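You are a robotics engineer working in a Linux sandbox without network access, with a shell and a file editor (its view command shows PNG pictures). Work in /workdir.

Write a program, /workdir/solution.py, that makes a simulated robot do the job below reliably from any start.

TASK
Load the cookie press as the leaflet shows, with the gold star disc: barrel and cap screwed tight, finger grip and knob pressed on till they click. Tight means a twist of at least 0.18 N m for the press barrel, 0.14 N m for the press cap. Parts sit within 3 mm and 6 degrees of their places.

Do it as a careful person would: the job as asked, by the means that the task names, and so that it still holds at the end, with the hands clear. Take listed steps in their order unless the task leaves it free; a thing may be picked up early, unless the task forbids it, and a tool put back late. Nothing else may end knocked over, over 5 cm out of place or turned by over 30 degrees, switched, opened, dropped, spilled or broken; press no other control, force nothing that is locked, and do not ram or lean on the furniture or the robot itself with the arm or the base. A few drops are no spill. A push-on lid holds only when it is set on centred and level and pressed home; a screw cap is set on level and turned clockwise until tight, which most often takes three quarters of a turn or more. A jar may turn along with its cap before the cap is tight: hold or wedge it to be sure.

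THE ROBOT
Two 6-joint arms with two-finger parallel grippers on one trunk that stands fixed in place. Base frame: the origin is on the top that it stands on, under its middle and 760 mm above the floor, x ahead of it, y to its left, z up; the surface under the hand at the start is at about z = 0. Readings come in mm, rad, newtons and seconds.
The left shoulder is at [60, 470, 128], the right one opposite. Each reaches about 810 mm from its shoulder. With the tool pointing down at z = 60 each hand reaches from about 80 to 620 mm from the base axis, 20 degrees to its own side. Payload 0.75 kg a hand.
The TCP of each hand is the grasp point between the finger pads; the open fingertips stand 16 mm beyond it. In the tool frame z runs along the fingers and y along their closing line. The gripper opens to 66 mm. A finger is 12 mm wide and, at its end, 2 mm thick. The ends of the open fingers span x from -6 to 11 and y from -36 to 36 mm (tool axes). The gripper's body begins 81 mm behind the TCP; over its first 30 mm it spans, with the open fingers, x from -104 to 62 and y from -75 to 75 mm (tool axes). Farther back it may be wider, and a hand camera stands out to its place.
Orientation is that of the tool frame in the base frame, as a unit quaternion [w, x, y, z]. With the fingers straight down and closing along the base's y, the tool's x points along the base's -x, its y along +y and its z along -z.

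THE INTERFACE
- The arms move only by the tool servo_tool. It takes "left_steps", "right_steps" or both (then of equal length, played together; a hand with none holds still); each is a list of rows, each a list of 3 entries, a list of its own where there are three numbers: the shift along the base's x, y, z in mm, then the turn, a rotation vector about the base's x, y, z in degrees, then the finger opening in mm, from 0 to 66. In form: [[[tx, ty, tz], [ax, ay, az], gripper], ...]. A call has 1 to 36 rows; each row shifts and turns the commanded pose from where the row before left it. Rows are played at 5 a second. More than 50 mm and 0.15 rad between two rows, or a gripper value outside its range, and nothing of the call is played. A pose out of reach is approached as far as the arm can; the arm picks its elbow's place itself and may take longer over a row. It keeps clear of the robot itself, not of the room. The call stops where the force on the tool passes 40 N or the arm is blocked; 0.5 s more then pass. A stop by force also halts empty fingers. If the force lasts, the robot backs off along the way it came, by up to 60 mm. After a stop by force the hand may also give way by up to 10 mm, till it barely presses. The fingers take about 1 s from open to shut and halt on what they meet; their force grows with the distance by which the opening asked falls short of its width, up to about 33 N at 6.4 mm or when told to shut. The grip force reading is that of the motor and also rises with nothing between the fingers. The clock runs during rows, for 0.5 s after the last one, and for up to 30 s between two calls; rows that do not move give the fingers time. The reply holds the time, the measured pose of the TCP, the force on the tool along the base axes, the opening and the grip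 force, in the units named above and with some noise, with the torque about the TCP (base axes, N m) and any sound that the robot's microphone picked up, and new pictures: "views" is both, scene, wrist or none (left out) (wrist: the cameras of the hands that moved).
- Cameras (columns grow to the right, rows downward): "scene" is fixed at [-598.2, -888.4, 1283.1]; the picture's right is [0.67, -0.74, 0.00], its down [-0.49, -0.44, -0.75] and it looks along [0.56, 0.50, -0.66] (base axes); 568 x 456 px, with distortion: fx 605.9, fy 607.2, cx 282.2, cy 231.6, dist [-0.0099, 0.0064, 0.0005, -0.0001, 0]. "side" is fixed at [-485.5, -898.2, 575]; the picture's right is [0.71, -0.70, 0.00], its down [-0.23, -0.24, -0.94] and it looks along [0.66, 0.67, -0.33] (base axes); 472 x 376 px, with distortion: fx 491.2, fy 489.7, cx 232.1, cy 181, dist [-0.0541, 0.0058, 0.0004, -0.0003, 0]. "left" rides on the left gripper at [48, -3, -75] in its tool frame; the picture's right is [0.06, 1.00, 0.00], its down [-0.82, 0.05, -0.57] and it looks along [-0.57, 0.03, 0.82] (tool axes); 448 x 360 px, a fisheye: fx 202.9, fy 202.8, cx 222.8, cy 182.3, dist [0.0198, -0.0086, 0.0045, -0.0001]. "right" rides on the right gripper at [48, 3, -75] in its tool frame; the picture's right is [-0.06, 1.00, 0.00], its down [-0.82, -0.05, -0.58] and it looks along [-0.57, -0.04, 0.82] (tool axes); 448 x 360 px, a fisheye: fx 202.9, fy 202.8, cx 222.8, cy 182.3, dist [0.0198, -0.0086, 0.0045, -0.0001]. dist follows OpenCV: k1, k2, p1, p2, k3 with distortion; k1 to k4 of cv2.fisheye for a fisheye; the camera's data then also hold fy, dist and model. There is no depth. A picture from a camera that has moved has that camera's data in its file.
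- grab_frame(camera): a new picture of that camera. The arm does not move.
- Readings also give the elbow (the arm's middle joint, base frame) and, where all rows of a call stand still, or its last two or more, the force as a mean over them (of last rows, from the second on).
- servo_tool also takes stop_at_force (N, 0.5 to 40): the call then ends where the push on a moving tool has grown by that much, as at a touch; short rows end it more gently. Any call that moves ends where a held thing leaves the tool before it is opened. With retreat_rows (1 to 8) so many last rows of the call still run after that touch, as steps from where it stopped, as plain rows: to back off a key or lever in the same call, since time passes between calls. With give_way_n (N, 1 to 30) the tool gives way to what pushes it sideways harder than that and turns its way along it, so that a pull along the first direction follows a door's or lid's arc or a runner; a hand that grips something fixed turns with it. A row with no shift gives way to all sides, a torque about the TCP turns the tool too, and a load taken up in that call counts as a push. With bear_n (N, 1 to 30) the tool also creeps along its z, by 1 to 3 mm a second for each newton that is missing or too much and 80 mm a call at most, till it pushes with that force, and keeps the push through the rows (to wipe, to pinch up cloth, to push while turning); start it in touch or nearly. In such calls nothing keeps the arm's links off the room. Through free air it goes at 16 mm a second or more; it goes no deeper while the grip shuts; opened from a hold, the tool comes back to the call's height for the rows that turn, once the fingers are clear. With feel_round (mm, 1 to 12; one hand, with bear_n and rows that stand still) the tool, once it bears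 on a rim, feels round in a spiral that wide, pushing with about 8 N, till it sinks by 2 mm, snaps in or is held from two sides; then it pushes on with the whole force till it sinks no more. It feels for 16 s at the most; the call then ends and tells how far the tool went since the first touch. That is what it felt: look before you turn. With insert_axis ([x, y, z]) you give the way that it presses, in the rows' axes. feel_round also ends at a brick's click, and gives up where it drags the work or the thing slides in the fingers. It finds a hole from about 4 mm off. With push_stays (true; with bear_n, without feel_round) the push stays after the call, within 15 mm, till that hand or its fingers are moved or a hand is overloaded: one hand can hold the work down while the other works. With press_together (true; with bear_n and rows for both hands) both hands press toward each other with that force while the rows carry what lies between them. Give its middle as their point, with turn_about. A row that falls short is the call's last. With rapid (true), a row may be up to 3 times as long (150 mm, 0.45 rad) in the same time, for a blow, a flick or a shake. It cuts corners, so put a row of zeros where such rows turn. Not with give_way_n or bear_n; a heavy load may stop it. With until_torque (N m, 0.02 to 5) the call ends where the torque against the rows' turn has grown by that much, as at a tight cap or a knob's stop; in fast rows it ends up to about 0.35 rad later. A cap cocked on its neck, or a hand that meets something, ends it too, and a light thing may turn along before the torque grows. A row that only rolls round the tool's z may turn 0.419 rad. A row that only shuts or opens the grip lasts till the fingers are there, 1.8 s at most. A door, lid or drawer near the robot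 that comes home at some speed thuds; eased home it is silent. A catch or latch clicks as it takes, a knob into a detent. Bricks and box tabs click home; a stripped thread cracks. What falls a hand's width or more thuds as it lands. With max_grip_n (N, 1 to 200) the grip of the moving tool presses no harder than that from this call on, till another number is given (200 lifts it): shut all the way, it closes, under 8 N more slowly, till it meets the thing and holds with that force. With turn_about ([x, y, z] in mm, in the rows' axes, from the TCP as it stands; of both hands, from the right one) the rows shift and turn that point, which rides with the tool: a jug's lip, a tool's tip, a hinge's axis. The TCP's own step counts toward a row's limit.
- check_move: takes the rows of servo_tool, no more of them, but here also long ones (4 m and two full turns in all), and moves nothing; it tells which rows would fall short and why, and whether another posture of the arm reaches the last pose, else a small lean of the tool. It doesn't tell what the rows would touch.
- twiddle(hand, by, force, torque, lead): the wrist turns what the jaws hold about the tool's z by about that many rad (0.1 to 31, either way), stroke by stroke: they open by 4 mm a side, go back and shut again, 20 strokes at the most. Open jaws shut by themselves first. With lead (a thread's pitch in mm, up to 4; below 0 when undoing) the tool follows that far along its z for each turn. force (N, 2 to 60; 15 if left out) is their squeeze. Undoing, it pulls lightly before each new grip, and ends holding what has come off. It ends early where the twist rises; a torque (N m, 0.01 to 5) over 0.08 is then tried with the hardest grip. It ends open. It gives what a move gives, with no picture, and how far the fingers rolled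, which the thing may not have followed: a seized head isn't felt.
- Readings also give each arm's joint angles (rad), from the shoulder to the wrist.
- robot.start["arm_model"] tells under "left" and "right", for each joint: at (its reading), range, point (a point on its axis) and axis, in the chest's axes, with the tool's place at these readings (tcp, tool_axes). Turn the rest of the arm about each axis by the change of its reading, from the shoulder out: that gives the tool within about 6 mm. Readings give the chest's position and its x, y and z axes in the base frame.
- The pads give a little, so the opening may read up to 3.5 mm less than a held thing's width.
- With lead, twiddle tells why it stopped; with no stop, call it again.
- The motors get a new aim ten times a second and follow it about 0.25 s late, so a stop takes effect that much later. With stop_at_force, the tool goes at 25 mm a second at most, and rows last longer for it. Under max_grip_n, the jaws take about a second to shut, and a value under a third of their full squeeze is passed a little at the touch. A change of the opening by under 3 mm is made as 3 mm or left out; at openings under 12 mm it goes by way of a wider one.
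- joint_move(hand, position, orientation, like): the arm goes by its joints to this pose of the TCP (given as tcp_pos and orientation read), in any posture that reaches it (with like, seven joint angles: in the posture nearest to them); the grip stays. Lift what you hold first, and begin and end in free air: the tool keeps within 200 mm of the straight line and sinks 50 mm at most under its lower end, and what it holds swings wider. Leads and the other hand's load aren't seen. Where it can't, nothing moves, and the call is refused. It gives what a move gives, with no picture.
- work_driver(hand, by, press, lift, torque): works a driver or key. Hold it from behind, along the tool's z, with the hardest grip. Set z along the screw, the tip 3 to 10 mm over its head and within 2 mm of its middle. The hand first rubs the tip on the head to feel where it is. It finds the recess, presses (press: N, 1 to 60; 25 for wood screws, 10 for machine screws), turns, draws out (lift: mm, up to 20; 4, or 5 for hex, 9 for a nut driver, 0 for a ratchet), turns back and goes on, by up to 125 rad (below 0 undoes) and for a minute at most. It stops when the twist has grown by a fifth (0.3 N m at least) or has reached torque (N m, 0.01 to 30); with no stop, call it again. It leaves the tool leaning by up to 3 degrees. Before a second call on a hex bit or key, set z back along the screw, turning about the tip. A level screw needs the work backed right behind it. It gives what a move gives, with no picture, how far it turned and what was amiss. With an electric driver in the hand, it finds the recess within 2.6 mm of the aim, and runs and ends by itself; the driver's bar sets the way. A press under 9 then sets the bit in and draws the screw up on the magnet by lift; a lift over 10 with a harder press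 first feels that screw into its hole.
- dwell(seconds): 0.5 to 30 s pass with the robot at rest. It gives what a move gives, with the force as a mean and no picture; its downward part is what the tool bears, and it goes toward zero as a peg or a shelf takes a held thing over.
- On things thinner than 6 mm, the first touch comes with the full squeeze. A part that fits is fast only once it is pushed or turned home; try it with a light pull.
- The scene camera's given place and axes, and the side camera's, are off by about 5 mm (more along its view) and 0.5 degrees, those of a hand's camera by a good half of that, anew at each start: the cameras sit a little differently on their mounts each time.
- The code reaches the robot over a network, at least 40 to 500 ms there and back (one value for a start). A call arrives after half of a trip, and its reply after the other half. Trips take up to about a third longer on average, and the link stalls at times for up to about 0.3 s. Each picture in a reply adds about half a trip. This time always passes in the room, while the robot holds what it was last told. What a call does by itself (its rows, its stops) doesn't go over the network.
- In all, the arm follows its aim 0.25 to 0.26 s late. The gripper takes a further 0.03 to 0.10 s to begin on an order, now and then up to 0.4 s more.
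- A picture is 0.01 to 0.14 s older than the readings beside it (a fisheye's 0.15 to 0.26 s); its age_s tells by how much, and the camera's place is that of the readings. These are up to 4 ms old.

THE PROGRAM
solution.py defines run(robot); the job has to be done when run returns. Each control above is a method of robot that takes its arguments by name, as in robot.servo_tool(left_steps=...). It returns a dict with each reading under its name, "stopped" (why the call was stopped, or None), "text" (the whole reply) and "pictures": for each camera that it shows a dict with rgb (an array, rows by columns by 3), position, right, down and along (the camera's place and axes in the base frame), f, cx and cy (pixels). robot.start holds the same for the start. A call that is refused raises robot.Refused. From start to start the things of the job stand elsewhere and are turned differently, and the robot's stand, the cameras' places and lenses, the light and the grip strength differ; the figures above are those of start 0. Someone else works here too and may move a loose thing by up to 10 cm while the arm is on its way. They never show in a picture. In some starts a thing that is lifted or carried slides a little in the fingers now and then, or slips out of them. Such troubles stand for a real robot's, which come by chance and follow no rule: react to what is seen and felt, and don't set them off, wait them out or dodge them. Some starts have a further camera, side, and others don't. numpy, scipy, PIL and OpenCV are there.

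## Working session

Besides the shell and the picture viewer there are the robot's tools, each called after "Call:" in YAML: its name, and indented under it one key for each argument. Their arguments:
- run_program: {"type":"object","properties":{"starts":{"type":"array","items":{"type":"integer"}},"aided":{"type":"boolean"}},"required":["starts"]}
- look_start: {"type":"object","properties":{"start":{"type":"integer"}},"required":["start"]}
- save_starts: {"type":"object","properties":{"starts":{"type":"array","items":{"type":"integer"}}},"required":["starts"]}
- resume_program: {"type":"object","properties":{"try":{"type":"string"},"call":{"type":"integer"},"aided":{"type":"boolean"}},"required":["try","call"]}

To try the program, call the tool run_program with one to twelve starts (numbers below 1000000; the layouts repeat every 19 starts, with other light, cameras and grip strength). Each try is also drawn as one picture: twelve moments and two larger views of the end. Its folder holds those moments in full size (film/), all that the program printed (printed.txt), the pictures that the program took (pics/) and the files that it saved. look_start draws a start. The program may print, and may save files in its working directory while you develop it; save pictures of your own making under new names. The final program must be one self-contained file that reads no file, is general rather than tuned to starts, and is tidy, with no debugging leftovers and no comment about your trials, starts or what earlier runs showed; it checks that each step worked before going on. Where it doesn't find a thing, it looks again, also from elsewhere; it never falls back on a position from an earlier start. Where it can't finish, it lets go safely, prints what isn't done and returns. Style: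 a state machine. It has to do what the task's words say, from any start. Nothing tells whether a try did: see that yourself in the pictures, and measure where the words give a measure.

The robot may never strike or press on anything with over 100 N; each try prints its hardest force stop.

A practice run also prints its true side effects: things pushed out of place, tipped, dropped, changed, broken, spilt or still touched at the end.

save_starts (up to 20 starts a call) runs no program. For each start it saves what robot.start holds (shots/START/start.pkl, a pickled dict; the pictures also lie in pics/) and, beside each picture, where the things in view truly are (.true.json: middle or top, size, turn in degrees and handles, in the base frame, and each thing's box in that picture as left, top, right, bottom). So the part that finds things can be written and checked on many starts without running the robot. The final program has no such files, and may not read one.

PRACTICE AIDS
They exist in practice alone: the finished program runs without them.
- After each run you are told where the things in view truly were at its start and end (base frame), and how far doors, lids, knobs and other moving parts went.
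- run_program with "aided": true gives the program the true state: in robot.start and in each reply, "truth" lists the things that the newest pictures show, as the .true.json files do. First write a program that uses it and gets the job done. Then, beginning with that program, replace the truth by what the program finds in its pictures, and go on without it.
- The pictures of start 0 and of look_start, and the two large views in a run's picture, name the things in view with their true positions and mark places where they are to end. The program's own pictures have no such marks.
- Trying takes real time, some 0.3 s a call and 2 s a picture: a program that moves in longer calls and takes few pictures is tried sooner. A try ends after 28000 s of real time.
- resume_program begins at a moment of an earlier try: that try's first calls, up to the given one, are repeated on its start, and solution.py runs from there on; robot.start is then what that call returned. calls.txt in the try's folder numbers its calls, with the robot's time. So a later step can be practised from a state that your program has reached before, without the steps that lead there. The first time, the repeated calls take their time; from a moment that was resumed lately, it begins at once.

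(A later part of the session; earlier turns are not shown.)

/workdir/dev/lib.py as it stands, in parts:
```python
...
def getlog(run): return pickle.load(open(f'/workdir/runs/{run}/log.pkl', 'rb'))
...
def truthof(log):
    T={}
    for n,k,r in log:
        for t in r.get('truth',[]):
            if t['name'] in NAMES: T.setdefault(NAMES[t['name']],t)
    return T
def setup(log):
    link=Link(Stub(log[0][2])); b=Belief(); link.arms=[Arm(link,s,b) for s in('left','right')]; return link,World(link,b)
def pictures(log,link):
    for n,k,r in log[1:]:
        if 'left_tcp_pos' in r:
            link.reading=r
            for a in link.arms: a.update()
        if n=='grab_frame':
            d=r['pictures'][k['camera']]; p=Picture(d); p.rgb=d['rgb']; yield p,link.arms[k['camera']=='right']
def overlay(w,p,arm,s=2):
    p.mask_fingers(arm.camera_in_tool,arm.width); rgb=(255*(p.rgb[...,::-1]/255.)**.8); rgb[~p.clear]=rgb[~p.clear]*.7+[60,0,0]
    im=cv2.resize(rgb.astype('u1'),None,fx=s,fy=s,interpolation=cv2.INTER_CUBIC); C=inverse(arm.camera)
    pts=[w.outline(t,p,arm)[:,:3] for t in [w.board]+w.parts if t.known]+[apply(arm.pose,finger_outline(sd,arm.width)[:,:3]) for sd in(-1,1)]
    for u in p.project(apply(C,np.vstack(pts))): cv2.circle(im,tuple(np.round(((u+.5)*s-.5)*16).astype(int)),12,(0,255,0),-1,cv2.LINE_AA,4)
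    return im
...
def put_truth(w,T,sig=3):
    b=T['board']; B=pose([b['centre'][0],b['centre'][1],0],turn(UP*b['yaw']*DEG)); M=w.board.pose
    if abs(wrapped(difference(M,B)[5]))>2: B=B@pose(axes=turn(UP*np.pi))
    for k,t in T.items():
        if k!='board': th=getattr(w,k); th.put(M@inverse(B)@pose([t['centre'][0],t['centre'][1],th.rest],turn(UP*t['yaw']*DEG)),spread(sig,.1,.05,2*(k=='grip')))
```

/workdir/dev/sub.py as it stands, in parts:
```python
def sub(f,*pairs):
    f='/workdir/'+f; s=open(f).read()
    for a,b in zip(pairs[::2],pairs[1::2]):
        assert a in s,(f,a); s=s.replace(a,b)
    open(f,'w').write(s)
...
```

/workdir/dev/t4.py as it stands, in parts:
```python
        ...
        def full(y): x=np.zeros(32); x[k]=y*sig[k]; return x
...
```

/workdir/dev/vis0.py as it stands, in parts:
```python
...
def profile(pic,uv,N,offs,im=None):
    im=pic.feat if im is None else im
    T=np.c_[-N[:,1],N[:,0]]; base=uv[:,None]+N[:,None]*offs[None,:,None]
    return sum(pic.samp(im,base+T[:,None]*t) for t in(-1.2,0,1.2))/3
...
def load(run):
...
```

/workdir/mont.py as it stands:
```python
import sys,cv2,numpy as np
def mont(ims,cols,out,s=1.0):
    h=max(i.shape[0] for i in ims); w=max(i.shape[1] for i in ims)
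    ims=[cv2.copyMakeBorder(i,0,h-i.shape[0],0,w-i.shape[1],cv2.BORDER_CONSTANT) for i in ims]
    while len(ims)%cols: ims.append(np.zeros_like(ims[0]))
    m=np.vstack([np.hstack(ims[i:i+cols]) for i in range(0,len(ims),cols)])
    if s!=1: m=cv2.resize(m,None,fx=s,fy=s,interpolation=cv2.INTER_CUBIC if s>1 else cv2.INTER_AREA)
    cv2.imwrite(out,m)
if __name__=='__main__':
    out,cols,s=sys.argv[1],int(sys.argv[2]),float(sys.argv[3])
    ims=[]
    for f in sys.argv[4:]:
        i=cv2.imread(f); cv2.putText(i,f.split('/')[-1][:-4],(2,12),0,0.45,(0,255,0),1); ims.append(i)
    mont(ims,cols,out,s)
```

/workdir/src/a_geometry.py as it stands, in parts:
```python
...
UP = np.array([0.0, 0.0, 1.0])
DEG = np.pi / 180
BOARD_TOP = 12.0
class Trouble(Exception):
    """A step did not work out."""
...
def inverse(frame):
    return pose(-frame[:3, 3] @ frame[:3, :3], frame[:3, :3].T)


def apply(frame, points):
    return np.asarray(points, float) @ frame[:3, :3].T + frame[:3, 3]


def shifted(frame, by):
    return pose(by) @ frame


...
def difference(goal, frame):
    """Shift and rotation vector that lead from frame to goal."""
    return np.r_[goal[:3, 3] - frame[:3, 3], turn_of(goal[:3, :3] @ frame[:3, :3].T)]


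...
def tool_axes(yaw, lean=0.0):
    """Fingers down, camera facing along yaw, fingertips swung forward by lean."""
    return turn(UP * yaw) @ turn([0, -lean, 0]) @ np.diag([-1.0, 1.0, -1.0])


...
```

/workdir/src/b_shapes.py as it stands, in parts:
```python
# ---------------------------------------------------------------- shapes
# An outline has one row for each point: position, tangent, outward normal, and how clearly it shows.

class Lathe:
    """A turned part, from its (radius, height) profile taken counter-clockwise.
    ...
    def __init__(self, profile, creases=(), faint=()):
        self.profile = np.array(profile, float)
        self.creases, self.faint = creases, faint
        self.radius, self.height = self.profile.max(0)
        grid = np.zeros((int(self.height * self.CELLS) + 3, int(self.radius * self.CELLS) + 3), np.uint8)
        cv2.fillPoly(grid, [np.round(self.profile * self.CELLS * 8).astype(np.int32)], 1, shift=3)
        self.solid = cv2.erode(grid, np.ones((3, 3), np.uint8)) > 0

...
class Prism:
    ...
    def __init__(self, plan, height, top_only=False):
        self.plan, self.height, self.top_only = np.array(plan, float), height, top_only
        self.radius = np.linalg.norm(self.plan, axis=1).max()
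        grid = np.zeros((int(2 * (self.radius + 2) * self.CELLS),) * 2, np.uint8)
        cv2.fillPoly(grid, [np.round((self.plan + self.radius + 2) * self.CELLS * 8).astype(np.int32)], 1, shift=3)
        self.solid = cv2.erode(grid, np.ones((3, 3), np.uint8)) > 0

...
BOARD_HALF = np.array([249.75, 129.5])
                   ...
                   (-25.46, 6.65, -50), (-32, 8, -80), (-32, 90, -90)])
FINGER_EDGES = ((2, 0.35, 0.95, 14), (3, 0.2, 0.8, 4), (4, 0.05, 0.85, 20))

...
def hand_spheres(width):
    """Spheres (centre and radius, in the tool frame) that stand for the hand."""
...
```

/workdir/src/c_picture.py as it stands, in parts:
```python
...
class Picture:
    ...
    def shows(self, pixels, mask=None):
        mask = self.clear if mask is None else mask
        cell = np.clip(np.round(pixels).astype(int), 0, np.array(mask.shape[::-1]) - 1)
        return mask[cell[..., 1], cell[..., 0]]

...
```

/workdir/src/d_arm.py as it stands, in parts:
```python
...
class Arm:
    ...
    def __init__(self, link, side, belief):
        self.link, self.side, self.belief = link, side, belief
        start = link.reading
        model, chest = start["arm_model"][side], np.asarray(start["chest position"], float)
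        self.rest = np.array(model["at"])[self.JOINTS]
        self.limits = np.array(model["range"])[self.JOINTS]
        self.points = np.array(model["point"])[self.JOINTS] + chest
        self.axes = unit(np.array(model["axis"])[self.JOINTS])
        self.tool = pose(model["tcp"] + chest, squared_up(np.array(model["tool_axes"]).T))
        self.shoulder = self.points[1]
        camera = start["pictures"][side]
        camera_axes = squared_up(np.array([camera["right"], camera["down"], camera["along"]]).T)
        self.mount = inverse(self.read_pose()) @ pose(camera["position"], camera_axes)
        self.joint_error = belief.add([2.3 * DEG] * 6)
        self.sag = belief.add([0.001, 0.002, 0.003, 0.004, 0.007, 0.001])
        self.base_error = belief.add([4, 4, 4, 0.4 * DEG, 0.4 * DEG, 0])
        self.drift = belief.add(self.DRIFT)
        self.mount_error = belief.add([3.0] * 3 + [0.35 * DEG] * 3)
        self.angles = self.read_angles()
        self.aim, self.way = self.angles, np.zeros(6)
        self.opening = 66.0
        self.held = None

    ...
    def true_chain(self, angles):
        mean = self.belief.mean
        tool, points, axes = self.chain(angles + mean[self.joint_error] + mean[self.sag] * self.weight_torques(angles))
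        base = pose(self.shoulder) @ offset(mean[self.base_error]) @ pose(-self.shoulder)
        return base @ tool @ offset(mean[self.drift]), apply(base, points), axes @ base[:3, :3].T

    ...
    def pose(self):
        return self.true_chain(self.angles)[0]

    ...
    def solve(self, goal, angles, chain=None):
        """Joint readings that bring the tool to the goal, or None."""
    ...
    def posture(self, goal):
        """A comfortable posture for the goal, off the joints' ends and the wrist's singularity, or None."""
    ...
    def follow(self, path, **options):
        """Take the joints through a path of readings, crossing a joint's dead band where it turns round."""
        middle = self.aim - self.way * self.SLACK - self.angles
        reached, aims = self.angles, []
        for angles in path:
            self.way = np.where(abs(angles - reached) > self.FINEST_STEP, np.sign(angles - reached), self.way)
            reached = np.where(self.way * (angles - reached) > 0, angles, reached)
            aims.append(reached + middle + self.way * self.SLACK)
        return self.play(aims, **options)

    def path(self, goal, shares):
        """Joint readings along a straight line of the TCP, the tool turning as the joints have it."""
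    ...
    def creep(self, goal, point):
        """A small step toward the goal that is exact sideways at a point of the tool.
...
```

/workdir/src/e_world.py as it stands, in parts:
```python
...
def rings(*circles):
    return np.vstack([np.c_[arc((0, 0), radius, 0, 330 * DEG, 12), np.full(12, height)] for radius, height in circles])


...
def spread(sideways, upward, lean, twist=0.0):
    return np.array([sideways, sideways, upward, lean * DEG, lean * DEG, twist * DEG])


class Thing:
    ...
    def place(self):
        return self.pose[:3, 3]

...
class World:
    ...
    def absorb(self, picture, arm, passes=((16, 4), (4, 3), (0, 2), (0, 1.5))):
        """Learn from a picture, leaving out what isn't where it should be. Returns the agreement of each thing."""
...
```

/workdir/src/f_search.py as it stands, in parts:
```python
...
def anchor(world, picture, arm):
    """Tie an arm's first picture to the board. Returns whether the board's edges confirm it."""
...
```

```bash
cd /workdir; cat dev/lib.py dev/hook.py dev/e6.py dev/t11.py dev/sub.py; ls runs runs/007_start7 shots 2>/dev/null | head -60; cat start0/pics/000_scene.json | head -30; ls start0 start0/pics
```

```text
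import glob, pickle, sys
sys.path.insert(0, '/workdir')
exec(''.join(open(f).read() for f in sorted(glob.glob('/workdir/src/*.py'))))
np.set_printoptions(suppress=True, linewidth=220, precision=2)
def getlog(run): return pickle.load(open(f'/workdir/runs/{run}/log.pkl', 'rb'))
class Stub:
    def __init__(s, start): s.start = start
def plot(panels, out, w=1600, h=170):
    ims=[]
    for ys in panels:
        im=np.full((h,w,3),255,'u1'); lo=min(np.min(y) for y in ys); hi=max(np.max(y) for y in ys)+1e-9
        for y,c in zip(ys,[(200,0,0),(0,0,220),(0,150,0),(0,0,0)]):
            P=np.c_[np.linspace(50,w-5,len(y)),h-6-(np.array(y)-lo)/(hi-lo)*(h-12)].astype('i4'); cv2.polylines(im,[P],False,c,1,cv2.LINE_AA)
            for p in P: cv2.circle(im,tuple(p),2,c,-1)
        cv2.putText(im,'%.3g'%hi,(0,12),0,.45,(0,0,0)); cv2.putText(im,'%.3g'%lo,(0,h-4),0,.45,(0,0,0)); im[-1]=128; ims.append(im)
    cv2.imwrite(out,np.vstack(ims))
NAMES={'baking board':'board','cookie press foot':'foot','star disc':'star','clover disc':'clover','press barrel':'barrel','dough log':'dough','press plunger':'plunger','press cap':'cap','finger grip':'grip','plunger knob':'knob'}
def truthof(log):
    T={}
    for n,k,r in log:
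        for t in r.get('truth',[]):
            if t['name'] in NAMES: T.setdefault(NAMES[t['name']],t)
    return T
def setup(log):
    link=Link(Stub(log[0][2])); b=Belief(); link.arms=[Arm(link,s,b) for s in('left','right')]; return link,World(link,b)
def pictures(log,link):
    for n,k,r in log[1:]:
        if 'left_tcp_pos' in r:
            link.reading=r
            for a in link.arms: a.update()
        if n=='grab_frame':
            d=r['pictures'][k['camera']]; p=Picture(d); p.rgb=d['rgb']; yield p,link.arms[k['camera']=='right']
def overlay(w,p,arm,s=2):
    p.mask_fingers(arm.camera_in_tool,arm.width); rgb=(255*(p.rgb[...,::-1]/255.)**.8); rgb[~p.clear]=rgb[~p.clear]*.7+[60,0,0]
    im=cv2.resize(rgb.astype('u1'),None,fx=s,fy=s,interpolation=cv2.INTER_CUBIC); C=inverse(arm.camera)
    pts=[w.outline(t,p,arm)[:,:3] for t in [w.board]+w.parts if t.known]+[apply(arm.pose,finger_outline(sd,arm.width)[:,:3]) for sd in(-1,1)]
    for u in p.project(apply(C,np.vstack(pts))): cv2.circle(im,tuple(np.round(((u+.5)*s-.5)*16).astype(int)),12,(0,255,0),-1,cv2.LINE_AA,4)
    return im
from mont import mont
def put_truth(w,T,sig=3):
    b=T['board']; B=pose([b['centre'][0],b['centre'][1],0],turn(UP*b['yaw']*DEG)); M=w.board.pose
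    if abs(wrapped(difference(M,B)[5]))>2: B=B@pose(axes=turn(UP*np.pi))
    for k,t in T.items():
        if k!='board': th=getattr(w,k); th.put(M@inverse(B)@pose([t['centre'][0],t['centre'][1],th.rest],turn(UP*t['yaw']*DEG)),spread(sig,.1,.05,2*(k=='grip')))


# ---- development only
import pickle as _pickle
class Logged:
    def __init__(s, robot):
        s._r = robot; s.start = robot.start; s.Refused = robot.Refused; s.log = [('start', {}, robot.start)]
    def __getattr__(s, name):
        def call(**k):
            r = getattr(s._r, name)(**k); s.log.append((name, k, r)); return r
        return call
    def save(s): _pickle.dump(s.log, open('log.pkl', 'wb'))
np.set_printoptions(suppress=True, linewidth=200, precision=2)
def run(robot):
    robot = Logged(robot)
    try:
        link = Link(robot); belief = Belief()
        L, R = link.arms = [Arm(link, s, belief) for s in ('left', 'right')]
        p = L.pose; L.glide(shifted(p, [0, 0, max(0, 370 - p[2, 3])]))
        R.glide(pose([240, -300, 230], tool_axes(0)))
        L.glide(pose([200, 250, 370], tool_axes(0)))
        L.glide(pose([210, 60, 180], tool_axes(-60 * DEG)))
        q0 = L.angles - L.lag; cur = np.zeros(6); out = []
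        def to(v, n, rests=1):
            nonlocal cur
            L.play([L.chain(q0 + (cur + (v - cur) * (k + 1) / n) / 1000)[0] for k in range(n)], rests=rests); cur = np.array(v, float)
            out.append(np.r_[n, cur, (L.angles - q0) * 1000, np.array(L.reading('joint angles'))[L.JOINTS], L.reading('tcp_pos'), L.reading('orientation')])
        A = np.array([10, 24, 22, 14, 14, 14.])
        to(A, 8)
        for s in np.r_[np.linspace(1, -1, 21)[1:], np.linspace(-1, 1, 21)[1:]]: to(A * s, 2)
        for n in (1, 3, 10):
            for s in (-1, 1, -1, 1): to(A * s, n); to(A * s, 1)
        for j in range(5):
            for s in np.r_[np.linspace(1, -1, 9)[1:], np.linspace(-1, 1, 9)[1:]]:
                v = A.copy(); v[j] *= s; to(v, 2)
        np.save('out.npy', out)
    finally:
        robot.save()
from lib import *
import time
for s in range(1,13):
    log=getlog(f'006_start{s}'); link,w=setup(log); T=truthof(log); out=[]; t0=time.time()
    for i,(p,arm) in enumerate(pictures(log,link)):
        if i==0: anchor(w,p,arm); put_truth(w,T,5)
        if i==3: out.append('anchor %s'%anchor(w,p,arm)); 
        ag=w.absorb(p,arm)
        if i==3: out.append('f %.2f %.2f b %.2f'%(ag[-1],ag[1],ag[w.board]))
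        keep=(w.belief.mean.copy(),w.belief.cov.copy(),[t.base for t in w.parts]); true={t:t.place for t in w.parts}
        for t in w.parts: t.base=None
        S=Search(w,p,arm)
        for t in w.parts:
            c=[(sc,np.linalg.norm(wh[:3,3]-true[t])) for sc,wh in S.candidates(t)]
            good=max([sc for sc,d in c if d<14],default=0); bad=max([sc for sc,d in c if d>=14],default=0)
            if bad>.35 and bad>good-.15: out.append('%d:%s %.2f/%.2f'%(i,t.name,good,bad))
        f=S.find(w.parts)
        for t in w.parts:
            if t in f and np.linalg.norm(t.place-true[t])>12: out.append('WRONG %d:%s %.0f'%(i,t.name,np.linalg.norm(t.place-true[t])))
            if t not in f and i==0: out.append('miss %d:%s'%(i,t.name))
        w.belief.mean,w.belief.cov=keep[:2]
        for t,b in zip(w.parts,keep[2]): t.base=b
    print(s,'%.0fs'%(time.time()-t0),*out,sep='; ')
ims=[]
for s,j in((4,3),(1,0)):
    log=getlog(f'006_start{s}'); link,w=setup(log); T=truthof(log)
    for i,(p,arm) in enumerate(pictures(log,link)):
        if i==0: anchor(w,p,arm); put_truth(w,T,5)
        if i==3: anchor(w,p,arm)
        w.absorb(p,arm)
        if i==j: ims.append(overlay(w,p,arm,2)); print(w.belief.mean[arm.mount_error])
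mont(ims,2,'v/a.png')
def sub(f,*pairs):
    f='/workdir/'+f; s=open(f).read()
    for a,b in zip(pairs[::2],pairs[1::2]):
        assert a in s,(f,a); s=s.replace(a,b)
    open(f,'w').write(s)
def between(f,a,b,new):
    f='/workdir/'+f; s=open(f).read(); i=s.index(a); j=s.index(b,i) if b else len(s)
    open(f,'w').write(s[:i]+new+s[j:])
runs:
002_start0
003_start0
004_start0
005_start0
006_start1
006_start10
006_start11
006_start12
006_start2
006_start3
006_start4
006_start5
006_start6
006_start7
006_start8
006_start9
007_start7

runs/007_start7:
calls.txt
film
film.png
log.pkl
out.npy
pics
printed.txt
solution.py

shots:
0
1
10
11
12
13
14
15
16
17
18
2
3
4
5
6
7
8
9
{"position": [-598.2, -888.4, 1283.1], "right": [0.6703, -0.7421, 0.0], "down": [-0.489, -0.4417, -0.7522], "along": [0.5582, 0.5042, -0.6589], "f": 605.9, "cx": 282.2, "cy": 231.6, "fy": 607.2, "dist": [-0.0099, 0.0064, 0.0005, -0.0001, 0], "model": "radial", "age_s": 0.057}start0:
pics

start0/pics:
000_left.json
000_left.png
000_right.json
000_right.png
000_scene.json
000_scene.png
000_side.json
000_side.png
```

View /workdir/start0/pics/000_scene.png

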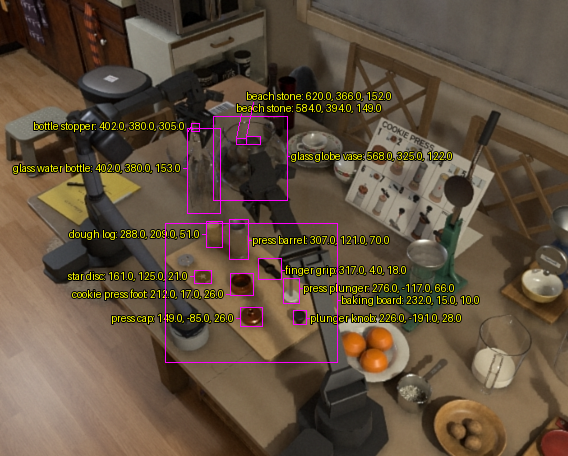

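```bash
cd /workdir; ls shots/0 shots/0/pics 2>/dev/null; python3 -c "
import json,glob
f=glob.glob('shots/0/**/*scene*.true.json',recursive=True)[0]
for t in json.load(open(f)):
    print(t)
" | cut -c1-260 | head -24; ls runs/006_start3/pics; cat runs/007_start7/calls.txt | head -8; cat mont.py; cat runs/006_start3/solution.py | tail -30
```

```text
shots/0:
pics
start.pkl

shots/0/pics:
000_left.json
000_left.png
000_left.true.json
000_right.json
000_right.png
000_right.true.json
000_scene.json
000_scene.png
000_scene.true.json
000_side.json
000_side.png
000_side.true.json
time_s
things
000_left.json
000_left.png
000_right.json
000_right.png
000_scene.json
000_scene.png
000_side.json
000_side.png
006_left.json
006_left.png
017_left.json
017_left.png
028_left.json
028_left.png
032_right.json
032_right.png
043_right.json
043_right.png
1 2.5 s servo_tool
2 6.8 s servo_tool
3 9.2 s servo_tool
4 13.2 s servo_tool
5 15.8 s servo_tool
6 17.1 s servo_tool
7 18.5 s servo_tool
8 19.9 s servo_tool
import sys,cv2,numpy as np
def mont(ims,cols,out,s=1.0):
    h=max(i.shape[0] for i in ims); w=max(i.shape[1] for i in ims)
    ims=[cv2.copyMakeBorder(i,0,h-i.shape[0],0,w-i.shape[1],cv2.BORDER_CONSTANT) for i in ims]
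    while len(ims)%cols: ims.append(np.zeros_like(ims[0]))
    m=np.vstack([np.hstack(ims[i:i+cols]) for i in range(0,len(ims),cols)])
    if s!=1: m=cv2.resize(m,None,fx=s,fy=s,interpolation=cv2.INTER_CUBIC if s>1 else cv2.INTER_AREA)
    cv2.imwrite(out,m)
if __name__=='__main__':
    out,cols,s=sys.argv[1],int(sys.argv[2]),float(sys.argv[3])
    ims=[]
    for f in sys.argv[4:]:
        i=cv2.imread(f); cv2.putText(i,f.split('/')[-1][:-4],(2,12),0,0.45,(0,255,0),1); ims.append(i)
    mont(ims,cols,out,s)
        s._r = robot; s.start = robot.start; s.Refused = robot.Refused; s.log = [('start', {}, robot.start)]
    def __getattr__(s, name):
        def call(**k):
            r = getattr(s._r, name)(**k); s.log.append((name, k, r)); return r
        return call
    def save(s): _pickle.dump(s.log, open('log.pkl', 'wb'))
np.set_printoptions(suppress=True, linewidth=200, precision=2)
def run(robot):
    robot = Logged(robot)
    try:
        link = Link(robot); belief = Belief()
        L, R = link.arms = [Arm(link, s, belief) for s in ('left', 'right')]
        def go(a, p, yaw, lean=0, pic=True, fine=False):
            g = pose(p, tool_axes(yaw * DEG, lean * DEG)); a.glide(g)
            e = [difference(g, a.pose)]
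            if fine:
                n = len(robot.log); a.settle(g); e.append(difference(g, a.pose)); print(a.side, 'err', *[np.r_[v[:3], v[3:] / DEG].round(1) for v in e], len(robot.log) - n)
            if pic: link.picture(a.side)
        p = L.pose; L.glide(shifted(p, [0, 0, max(0, 370 - p[2, 3])]))
        go(R, [240, -300, 230], 0, pic=False)
        go(L, [200, 250, 370], 0, pic=False)
        go(L, [210, 130, 320], 0)
        go(L, [260, 40, 240], 0, fine=True)
        go(L, [240, 170, 230], -35, fine=True)
        go(L, [190, 280, 280], -45, pic=False)
        go(R, [240, -80, 230], 0)
        go(R, [230, -90, 200], 60, 15, fine=True)
        print((L.lag_rising * 1000).round(), (L.lag_falling * 1000).round(), (R.lag_rising * 1000).round(), (R.lag_falling * 1000).round())
    finally:
        robot.save()
```

```bash
cd /workdir/dev; cat > t12.py <<'E'
from lib import *
log=getlog('006_start3'); link,w=setup(log); T=truthof(log); ims=[]
for i,(p,arm) in enumerate(pictures(log,link)):
    if i==0: anchor(w,p,arm); put_truth(w,T,5)
    if i==3: anchor(w,p,arm)
    w.absorb(p,arm)
    if i in(0,1,2,4): ims.append(overlay(w,p,arm,2))
mont(ims,2,'/workdir/v/a.png')
r=[r for n,k,r in log if n=='servo_tool'][-1]; print(r['text']); print(r.keys())
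E
python3 t12.py
```

```text
time: 53.1
left_tcp_pos: [191.1, 280.1, 284.7]
left_orientation: [0.007, 0.38, 0.925, -0.004]
left_ft_force: [1.0, -2.8, 1.2]
left_wrist_torque: [-0.07, -0.12, 0.02]
left_gripper_width: 65.9
left_gripper_force: 0.0
left_joint angles: [0.967, -0.417, 0.0, 1.792, -0.002, 1.749, 0.187]
left_elbow: [22.0, 525.1, 426.1]
right_tcp_pos: [229.0, -90.0, 199.6]
right_orientation: [0.113, -0.496, 0.858, 0.065]
right_ft_force: [-1.1, -2.4, -0.1]
right_wrist_torque: [-0.13, 0.06, 0.01]
right_gripper_width: 65.9
right_gripper_force: 0.0
right_joint angles: [1.168, 0.024, 0.0, 1.66, -0.033, 1.199, 0.126]
right_elbow: [86.0, -408.0, 426.0]
right joints allow a turn about the tool's z of: [2.793, -3.142]
chest position: [0.2, -0.0, 127.9]
chest axes: [[1.0, 0.0, 0.0], [0.0, 1.0, 0.0], [0.0, 0.0, 1.0]]
dict_keys(['stopped', 'text', 'time', 'left_tcp_pos', 'left_orientation', 'left_ft_force', 'left_wrist_torque', 'left_gripper_width', 'left_gripper_force', 'left_joint angles', 'left_elbow', 'right_tcp_pos', 'right_orientation', 'right_ft_force', 'right_wrist_torque', 'right_gripper_width', 'right_gripper_force', 'right_joint angles', 'right_elbow', "right joints allow a turn about the tool's z of", 'chest position', 'chest axes', 'truth', 'pictures'])
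```

View /workdir/v/a.png

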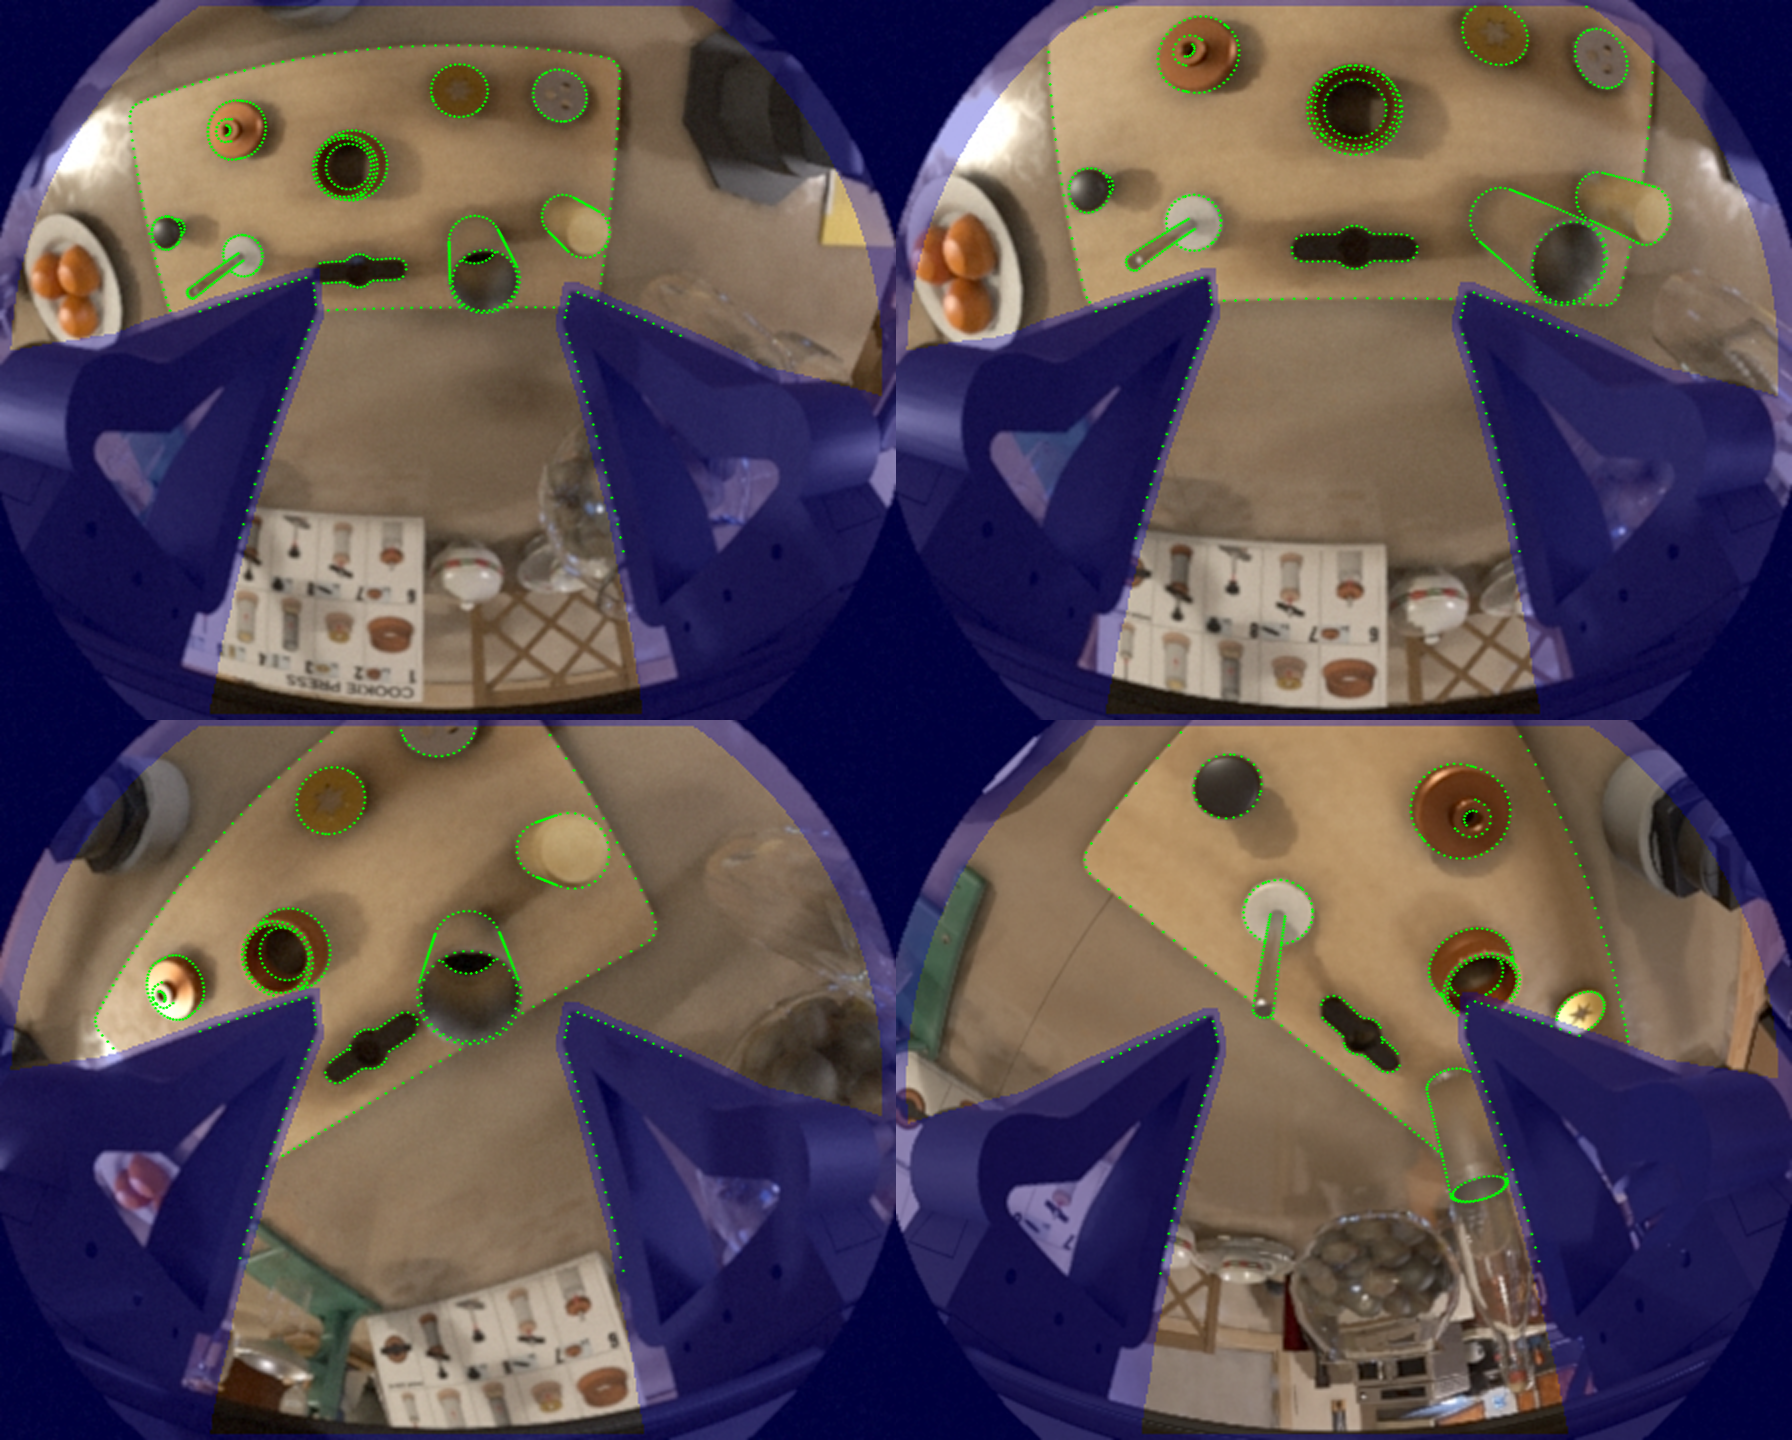

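```bash
cd /workdir; python3 -c "
import json,glob
for t in json.load(open('shots/0/pics/000_scene.true.json'))['things']:
    if any(k in t['name'] for k in ('press','disc','dough','grip','knob','board','bottle','vase')): print({k:v for k,v in t.items() if k!='box'})
" | cut -c1-300
```

```text
{'name': 'cookie press foot', 'centre': [212.0, 17.0, 26.0], 'size': [68.0, 68.0, 27.0], 'yaw': -97.0, 'tilt': 0, 'foot_top_z': [12.0, 39.0]}
{'name': 'star disc', 'centre': [161.0, 125.0, 21.0], 'size': [49.0, 49.0, 2.0], 'yaw': -97.0, 'tilt': 0, 'foot_top_z': [20.0, 22.0]}
{'name': 'dough log', 'centre': [288.0, 209.0, 51.0], 'size': [42.0, 42.0, 78.0], 'yaw': -97.0, 'tilt': 0, 'foot_top_z': [12.0, 90.0]}
{'name': 'press plunger', 'centre': [276.0, -117.0, 66.0], 'size': [45.0, 45.0, 108.0], 'yaw': -97.0, 'tilt': 0, 'foot_top_z': [12.0, 120.0]}
{'name': 'press barrel', 'centre': [307.0, 121.0, 70.0], 'size': [51.0, 51.0, 115.0], 'yaw': -97.0, 'tilt': 0, 'foot_top_z': [12.0, 127.0]}
{'name': 'press cap', 'centre': [149.0, -85.0, 26.0], 'size': [58.0, 58.0, 28.0], 'yaw': -97.0, 'tilt': 0, 'foot_top_z': [12.0, 40.0]}
{'name': 'finger grip', 'centre': [317.0, 4.0, 18.0], 'size': [96.0, 33.0, 11.0], 'yaw': -97.0, 'tilt': 0, 'foot_top_z': [12.0, 23.0]}
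{'name': 'plunger knob', 'centre': [226.0, -191.0, 28.0], 'size': [36.0, 36.0, 32.0], 'yaw': -97.0, 'tilt': 0, 'foot_top_z': [12.0, 44.0]}
{'name': 'bottle stopper', 'centre': [402.0, 380.0, 305.0], 'size': [34.0, 34.0, 27.0], 'yaw': 15.0, 'tilt': 0, 'foot_top_z': [291.0, 318.0]}
{'name': 'glass water bottle', 'centre': [402.0, 380.0, 153.0], 'size': [86.0, 86.0, 305.0], 'yaw': 15.0, 'tilt': 0, 'foot_top_z': [0.0, 305.0]}
{'name': 'baking board', 'centre': [232.0, 15.0, 10.0], 'size': [500.0, 260.0, 20.0], 'yaw': -97.0, 'tilt': 0, 'foot_top_z': [0.0, 20.0]}
{'name': 'glass globe vase', 'centre': [568.0, 325.0, 122.0], 'size': [246.0, 240.0, 245.0], 'yaw': -5.0, 'tilt': 0, 'foot_top_z': [0.0, 245.0]}
```

```bash
cd /workdir/dev; cat > p1.py <<'E'
from sub import *
sub('src/b_shapes.py',
"""        self.radius, self.height = self.profile.max(0)
""","""        self.radius, self.height = self.profile.max(0)
        self.hull = np.array([(max(a[0], b[0]), a[1], b[1]) for a, b in zip(profile, profile[1:]) if b[1] > a[1]])
""",
"""        self.radius = np.linalg.norm(self.plan, axis=1).max()
""","""        self.radius = np.linalg.norm(self.plan, axis=1).max()
        self.hull = np.array([(self.radius, 0, height)])
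""",
"""# An outline has one row for each point: position, tangent, outward normal, and how clearly it shows.
""","""# An outline has one row for each point: position, tangent, outward normal, and how clearly it shows.
# A hull has one row for each cylinder that bounds the shape: radius, bottom and top.
""",
"""FINGER_EDGES = (""","""PINCH = np.array([3.0, 0.0, 12.0])                # where the pads meet a part, near the fingertips
FINGER_EDGES = (""")
sub('src/d_arm.py',
"""        self.aim, self.way = self.angles, np.zeros(6)
        self.opening""","""        self.aim, self.way, self.droop = self.angles, np.zeros(6), np.zeros(6)
        self.opening""",
"""        middle = self.aim - self.way * self.SLACK - self.angles
""","""        self.droop = self.aim - self.way * self.SLACK - self.angles
""","reached + middle + self.way","reached + self.droop + self.way")
E
python3 p1.py; cat > ../src/g_plan.py <<'E'
# ---------------------------------------------------------------- planning

def hand_at(place, yaw, lean=0.0):
    """The pose of a tool that pinches at this place."""
    return pose(place, tool_axes(yaw, lean)) @ pose(-PINCH)


class Planner:
    """Chooses poses and ways that keep a hand clear of the parts and over the board."""
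    ROOM = 12.0

    def __init__(self, world):
        self.world = world

    def clearance(self, arm, spheres, ignored=()):
        """The least gap between the spheres and the parts that stand about or the other arm."""
        gaps = [100.0]
        for part in self.world.parts:
            if part.known and part is not arm.held and part not in ignored:
                local = apply(inverse(part.pose), spheres[:, :3])
                radius, bottom, top = part.shape.hull.T[:, :, None]
                across = np.maximum(np.hypot(local[:, 0], local[:, 1]) - radius, 0)
                along = np.maximum(np.maximum(bottom - local[:, 2], local[:, 2] - top), 0)
                gaps.append((np.hypot(across, along) - spheres[:, 3]).min())
        for other in self.world.link.arms:
            if other is not arm:
                theirs = other.spheres(other.angles, other.width)
                apart = np.linalg.norm(spheres[:, None, :3] - theirs[:, :3], axis=2)
                gaps.append((apart - spheres[:, 3:] - theirs[:, 3]).min() - 15)
        return min(gaps)

    def overhang(self, goal):
        """How far the hand stands out over the board's edge, where other things may stand."""
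        spheres = hand_spheres(66)
        local = apply(inverse(self.world.board.pose) @ goal, spheres[:, :3])
        return ((abs(local[:, :2]) - BOARD_HALF).max(1) + spheres[:, 3]).max()

    def cost(self, arm, goal, rise, width, ignored=(), roll=0.0):
        """How awkward it is to come straight down on the goal from so much higher."""
        total = (max(self.overhang(goal) - 15, 0) / 15) ** 2
        for height in (0, rise):
            angles = arm.posture(shifted(goal, UP * height))
            if angles is None:
                return np.inf
            spheres = arm.spheres(angles, width)
            gap = min(self.clearance(arm, spheres, ignored), (spheres[10:, 2] - spheres[10:, 3]).min() - BOARD_TOP)
            total += (np.inf if gap < 2 else (max(22 - gap, 0) / 5) ** 2) + (max(0.9 - angles[2], 0) / 0.2) ** 2
        return total + 0.3 * (angles[5] - roll) ** 2 + 2 * angles[3] ** 2

    def best_pose(self, arm, place, lean, rise, width, ignored=(), roll=0.0, yaws=np.arange(0, 360, 12) * DEG):
        """The cost and the pose of the best way to pinch at a place."""
        goals = [hand_at(place, yaw, lean) for yaw in yaws]
        costs = [self.cost(arm, goal, rise, width, ignored, roll) for goal in goals]
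        return min(costs), goals[np.argmin(costs)]

    def passable(self, arm, start, goal):
        """Whether the hand and its load get from one pose to the other in a straight line."""
        ends = [arm.posture(start), arm.posture(goal)]
        if ends[0] is None or ends[1] is None:
            return False
        count = int(np.linalg.norm((goal - start)[:3, 3]) / 12 + abs(ends[1] - ends[0]).max() / 0.15) + 2
        for angles in arm.line(*ends, np.linspace(0, 1, count)):
            spheres = arm.spheres(angles, arm.width)
            if arm.held is not None:
                rim = rings((arm.held.shape.radius, 0), (arm.held.shape.radius / 2, 0))
                spheres = np.vstack([spheres, np.c_[apply(arm.true_chain(angles)[0] @ arm.held.relative, rim),
                                                    np.full(len(rim), 2.0)]])
            if self.clearance(arm, spheres) < self.ROOM:
                return False
        return True

    def travel(self, arm, goal):
        """Go up as far as the way needs, across, and down to the goal."""
        start = arm.pose
        for height in max(start[2, 3], goal[2, 3]) + np.arange(0, 240, 15):
            corners = [shifted(end, UP * (height - end[2, 3])) for end in (start, goal)]
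            if self.passable(arm, *corners):
                for stop in corners + [goal]:
                    if abs(difference(stop, arm.pose) / np.repeat([6, 0.05], 3)).max() > 1:
                        arm.glide(stop)
                return
        raise Trouble(f"the {arm.side} hand finds no free way")
E
cat > p2.py <<'E'
from sub import *
between('src/d_arm.py','    def path(self, goal, shares):','    def creep(','''    def line(self, start, end, shares):
        """Joint readings along a straight line of the TCP, the tool turning as the joints have it."""
        first, last = (self.true_chain(angles)[0][:3, 3] for angles in (start, end))
        for share in shares:
            between = start + share * (end - start)
            exact = self.solve(pose(first + share * (last - first), self.true_chain(between)[0][:3, :3]), between)
            yield between if exact is None else exact

    def glide(self, goal, speed=150.0):
        """Go straight to the goal, easing in and out."""
        way = difference(goal, self.pose)
        end = self.solve(goal, self.angles) if np.linalg.norm(way[3:]) < 0.5 else self.posture(goal)
        if end is None:
            raise Trouble(f"the {self.side} hand can't reach its goal")
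        count = int(1.5 * max(5 * np.linalg.norm(way[:3]) / speed, abs(end - self.angles).max() / 0.13)) + 2
        stopped = self.follow(list(self.line(self.angles, end, (1 - np.cos(np.pi * np.arange(1, count + 1) / count)) / 2)))
        if stopped:
            raise Trouble(f"the {self.side} arm was stopped: {stopped}")

''')
E
python3 p2.py
cat > t13.py <<'E'
from lib import *
import time
for s in (1,2,3,4,5,6,7,8,9,10,11,12):
    log=getlog(f'006_start{s}'); link,w=setup(log); T=truthof(log)
    for i,(p,arm) in enumerate(pictures(log,link)):
        if i==0: anchor(w,p,arm); put_truth(w,T,5)
        if i==3: anchor(w,p,arm)
        w.absorb(p,arm)
    L,R=link.arms; P=Planner(w); out=[]; t0=time.time()
    F=w.foot.place
    for part,hold,seat,rise,leans in((w.star,2,27,40,(0,10)),(w.barrel,95,16,40,(0,)),(w.dough,70,16+115-65,80,(0,10)),(w.plunger,88,94,50,(0,10,20,30,40)),(w.cap,22.5,118,95,(0,10,20,30)),(w.grip,6.5,134,80,(0,10,20)),(w.knob,23,190,30,(0,10,20,30,40))):
        res=[]
        for arm,o in((L,R),(R,L)):
            keep=o.angles; o.angles=o.posture(pose([190,280,280],tool_axes(-45*DEG)) if o is L else pose([240,-300,230],tool_axes(0)))
            best=(np.inf,)
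            for lean in leans:
                c1,g1=P.best_pose(arm,apply(part.pose,UP*hold),lean*DEG,50,66,(part,))
                if c1>50: continue
                c2,g2=P.best_pose(arm,F+UP*(seat+hold),lean*DEG,rise,66,[t for t in w.parts if np.linalg.norm((t.place-F)[:2])<5])
                c=c1+c2+(lean/15)**2
                if c<best[0]: best=(c,lean,c1,c2)
            o.angles=keep
            res.append(arm.side[0]+('%.0f(%d)'%best[:2] if len(best)>1 else '-'))
        out.append(part.name[:5]+' '+' '.join(res))
        part.put(pose(F+UP*(seat if part is not w.dough else 16)),spread(1,1,1))
    print(s,F[:2].round(),'%.0fs'%(time.time()-t0),*out,sep=' | ')
E
python3 t13.py
```

```text
1 | [214.  64.] | 26s | star  l0(0) r- | barre l0(0) r- | dough l0(0) r- | plung l2(20) r2(20) | cap l0(0) r3(20) | finge l4(10) r10(20) | knob l8(30) r4(20)
2 | [216.  44.] | 28s | star  l0(0) r- | barre l0(0) r- | dough l0(0) r- | plung l2(20) r2(20) | cap l0(0) r2(20) | finge l6(10) r8(20) | knob l8(40) r3(20)
3 | [192.  44.] | 16s | star  l0(0) r8(10) | barre l0(0) r- | dough l0(0) r- | plung l2(20) r2(20) | cap l0(0) r2(20) | finge l6(10) r6(10) | knob l8(40) r3(20)
4 | [202. 106.] | 15s | star  l0(0) r- | barre l0(0) r- | dough l0(0) r- | plung l0(10) r4(30) | cap l0(0) r5(30) | finge l5(10) r- | knob l2(20) r6(30)
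5 | [221.  39.] | 16s | star  l0(0) r- | barre l0(0) r- | dough l0(0) r- | plung l2(20) r2(20) | cap l0(0) r2(20) | finge l6(10) r5(10) | knob l5(30) r3(20)
6 | [231.  93.] | 19s | star  l0(0) r- | barre l0(0) r- | dough l0(0) r- | plung l1(10) r4(30) | cap l0(0) r5(30) | finge l5(10) r26(20) | knob l3(20) r6(30)
7 | [198.   6.] | 20s | star  l0(0) r2(10) | barre l0(0) r- | dough l0(0) r- | plung l4(30) r0(10) | cap l1(10) r1(10) | finge l5(10) r4(10) | knob l8(40) r2(10)
8 | [187. 109.] | 15s | star  l0(0) r- | barre l0(0) r- | dough l0(0) r- | plung l0(0) r4(30) | cap l0(0) r5(30) | finge l5(10) r- | knob l2(20) r6(30)
9 | [216.  69.] | 17s | star  l0(0) r- | barre l0(0) r- | dough l0(0) r- | plung l2(20) r3(20) | cap l0(0) r3(20) | finge l4(10) r8(20) | knob l4(30) r5(20)
10 | [182.  85.] | 18s | star  l0(0) r- | barre l0(0) r- | dough l0(0) r- | plung l0(10) r3(20) | cap l0(0) r4(20) | finge l4(10) r9(20) | knob l2(20) r6(30)
11 | [194. 114.] | 17s | star  l0(0) r- | barre l0(0) r- | dough l0(0) r- | plung l0(0) r4(30) | cap l0(0) r5(30) | finge l4(10) r- | knob l2(10) r7(30)
12 | [204.  80.] | 17s | star  l0(0) r- | barre l0(0) r- | dough l0(0) r- | plung l1(10) r3(20) | cap l0(0) r3(20) | finge l5(10) r9(20) | knob l4(20) r5(20)
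```

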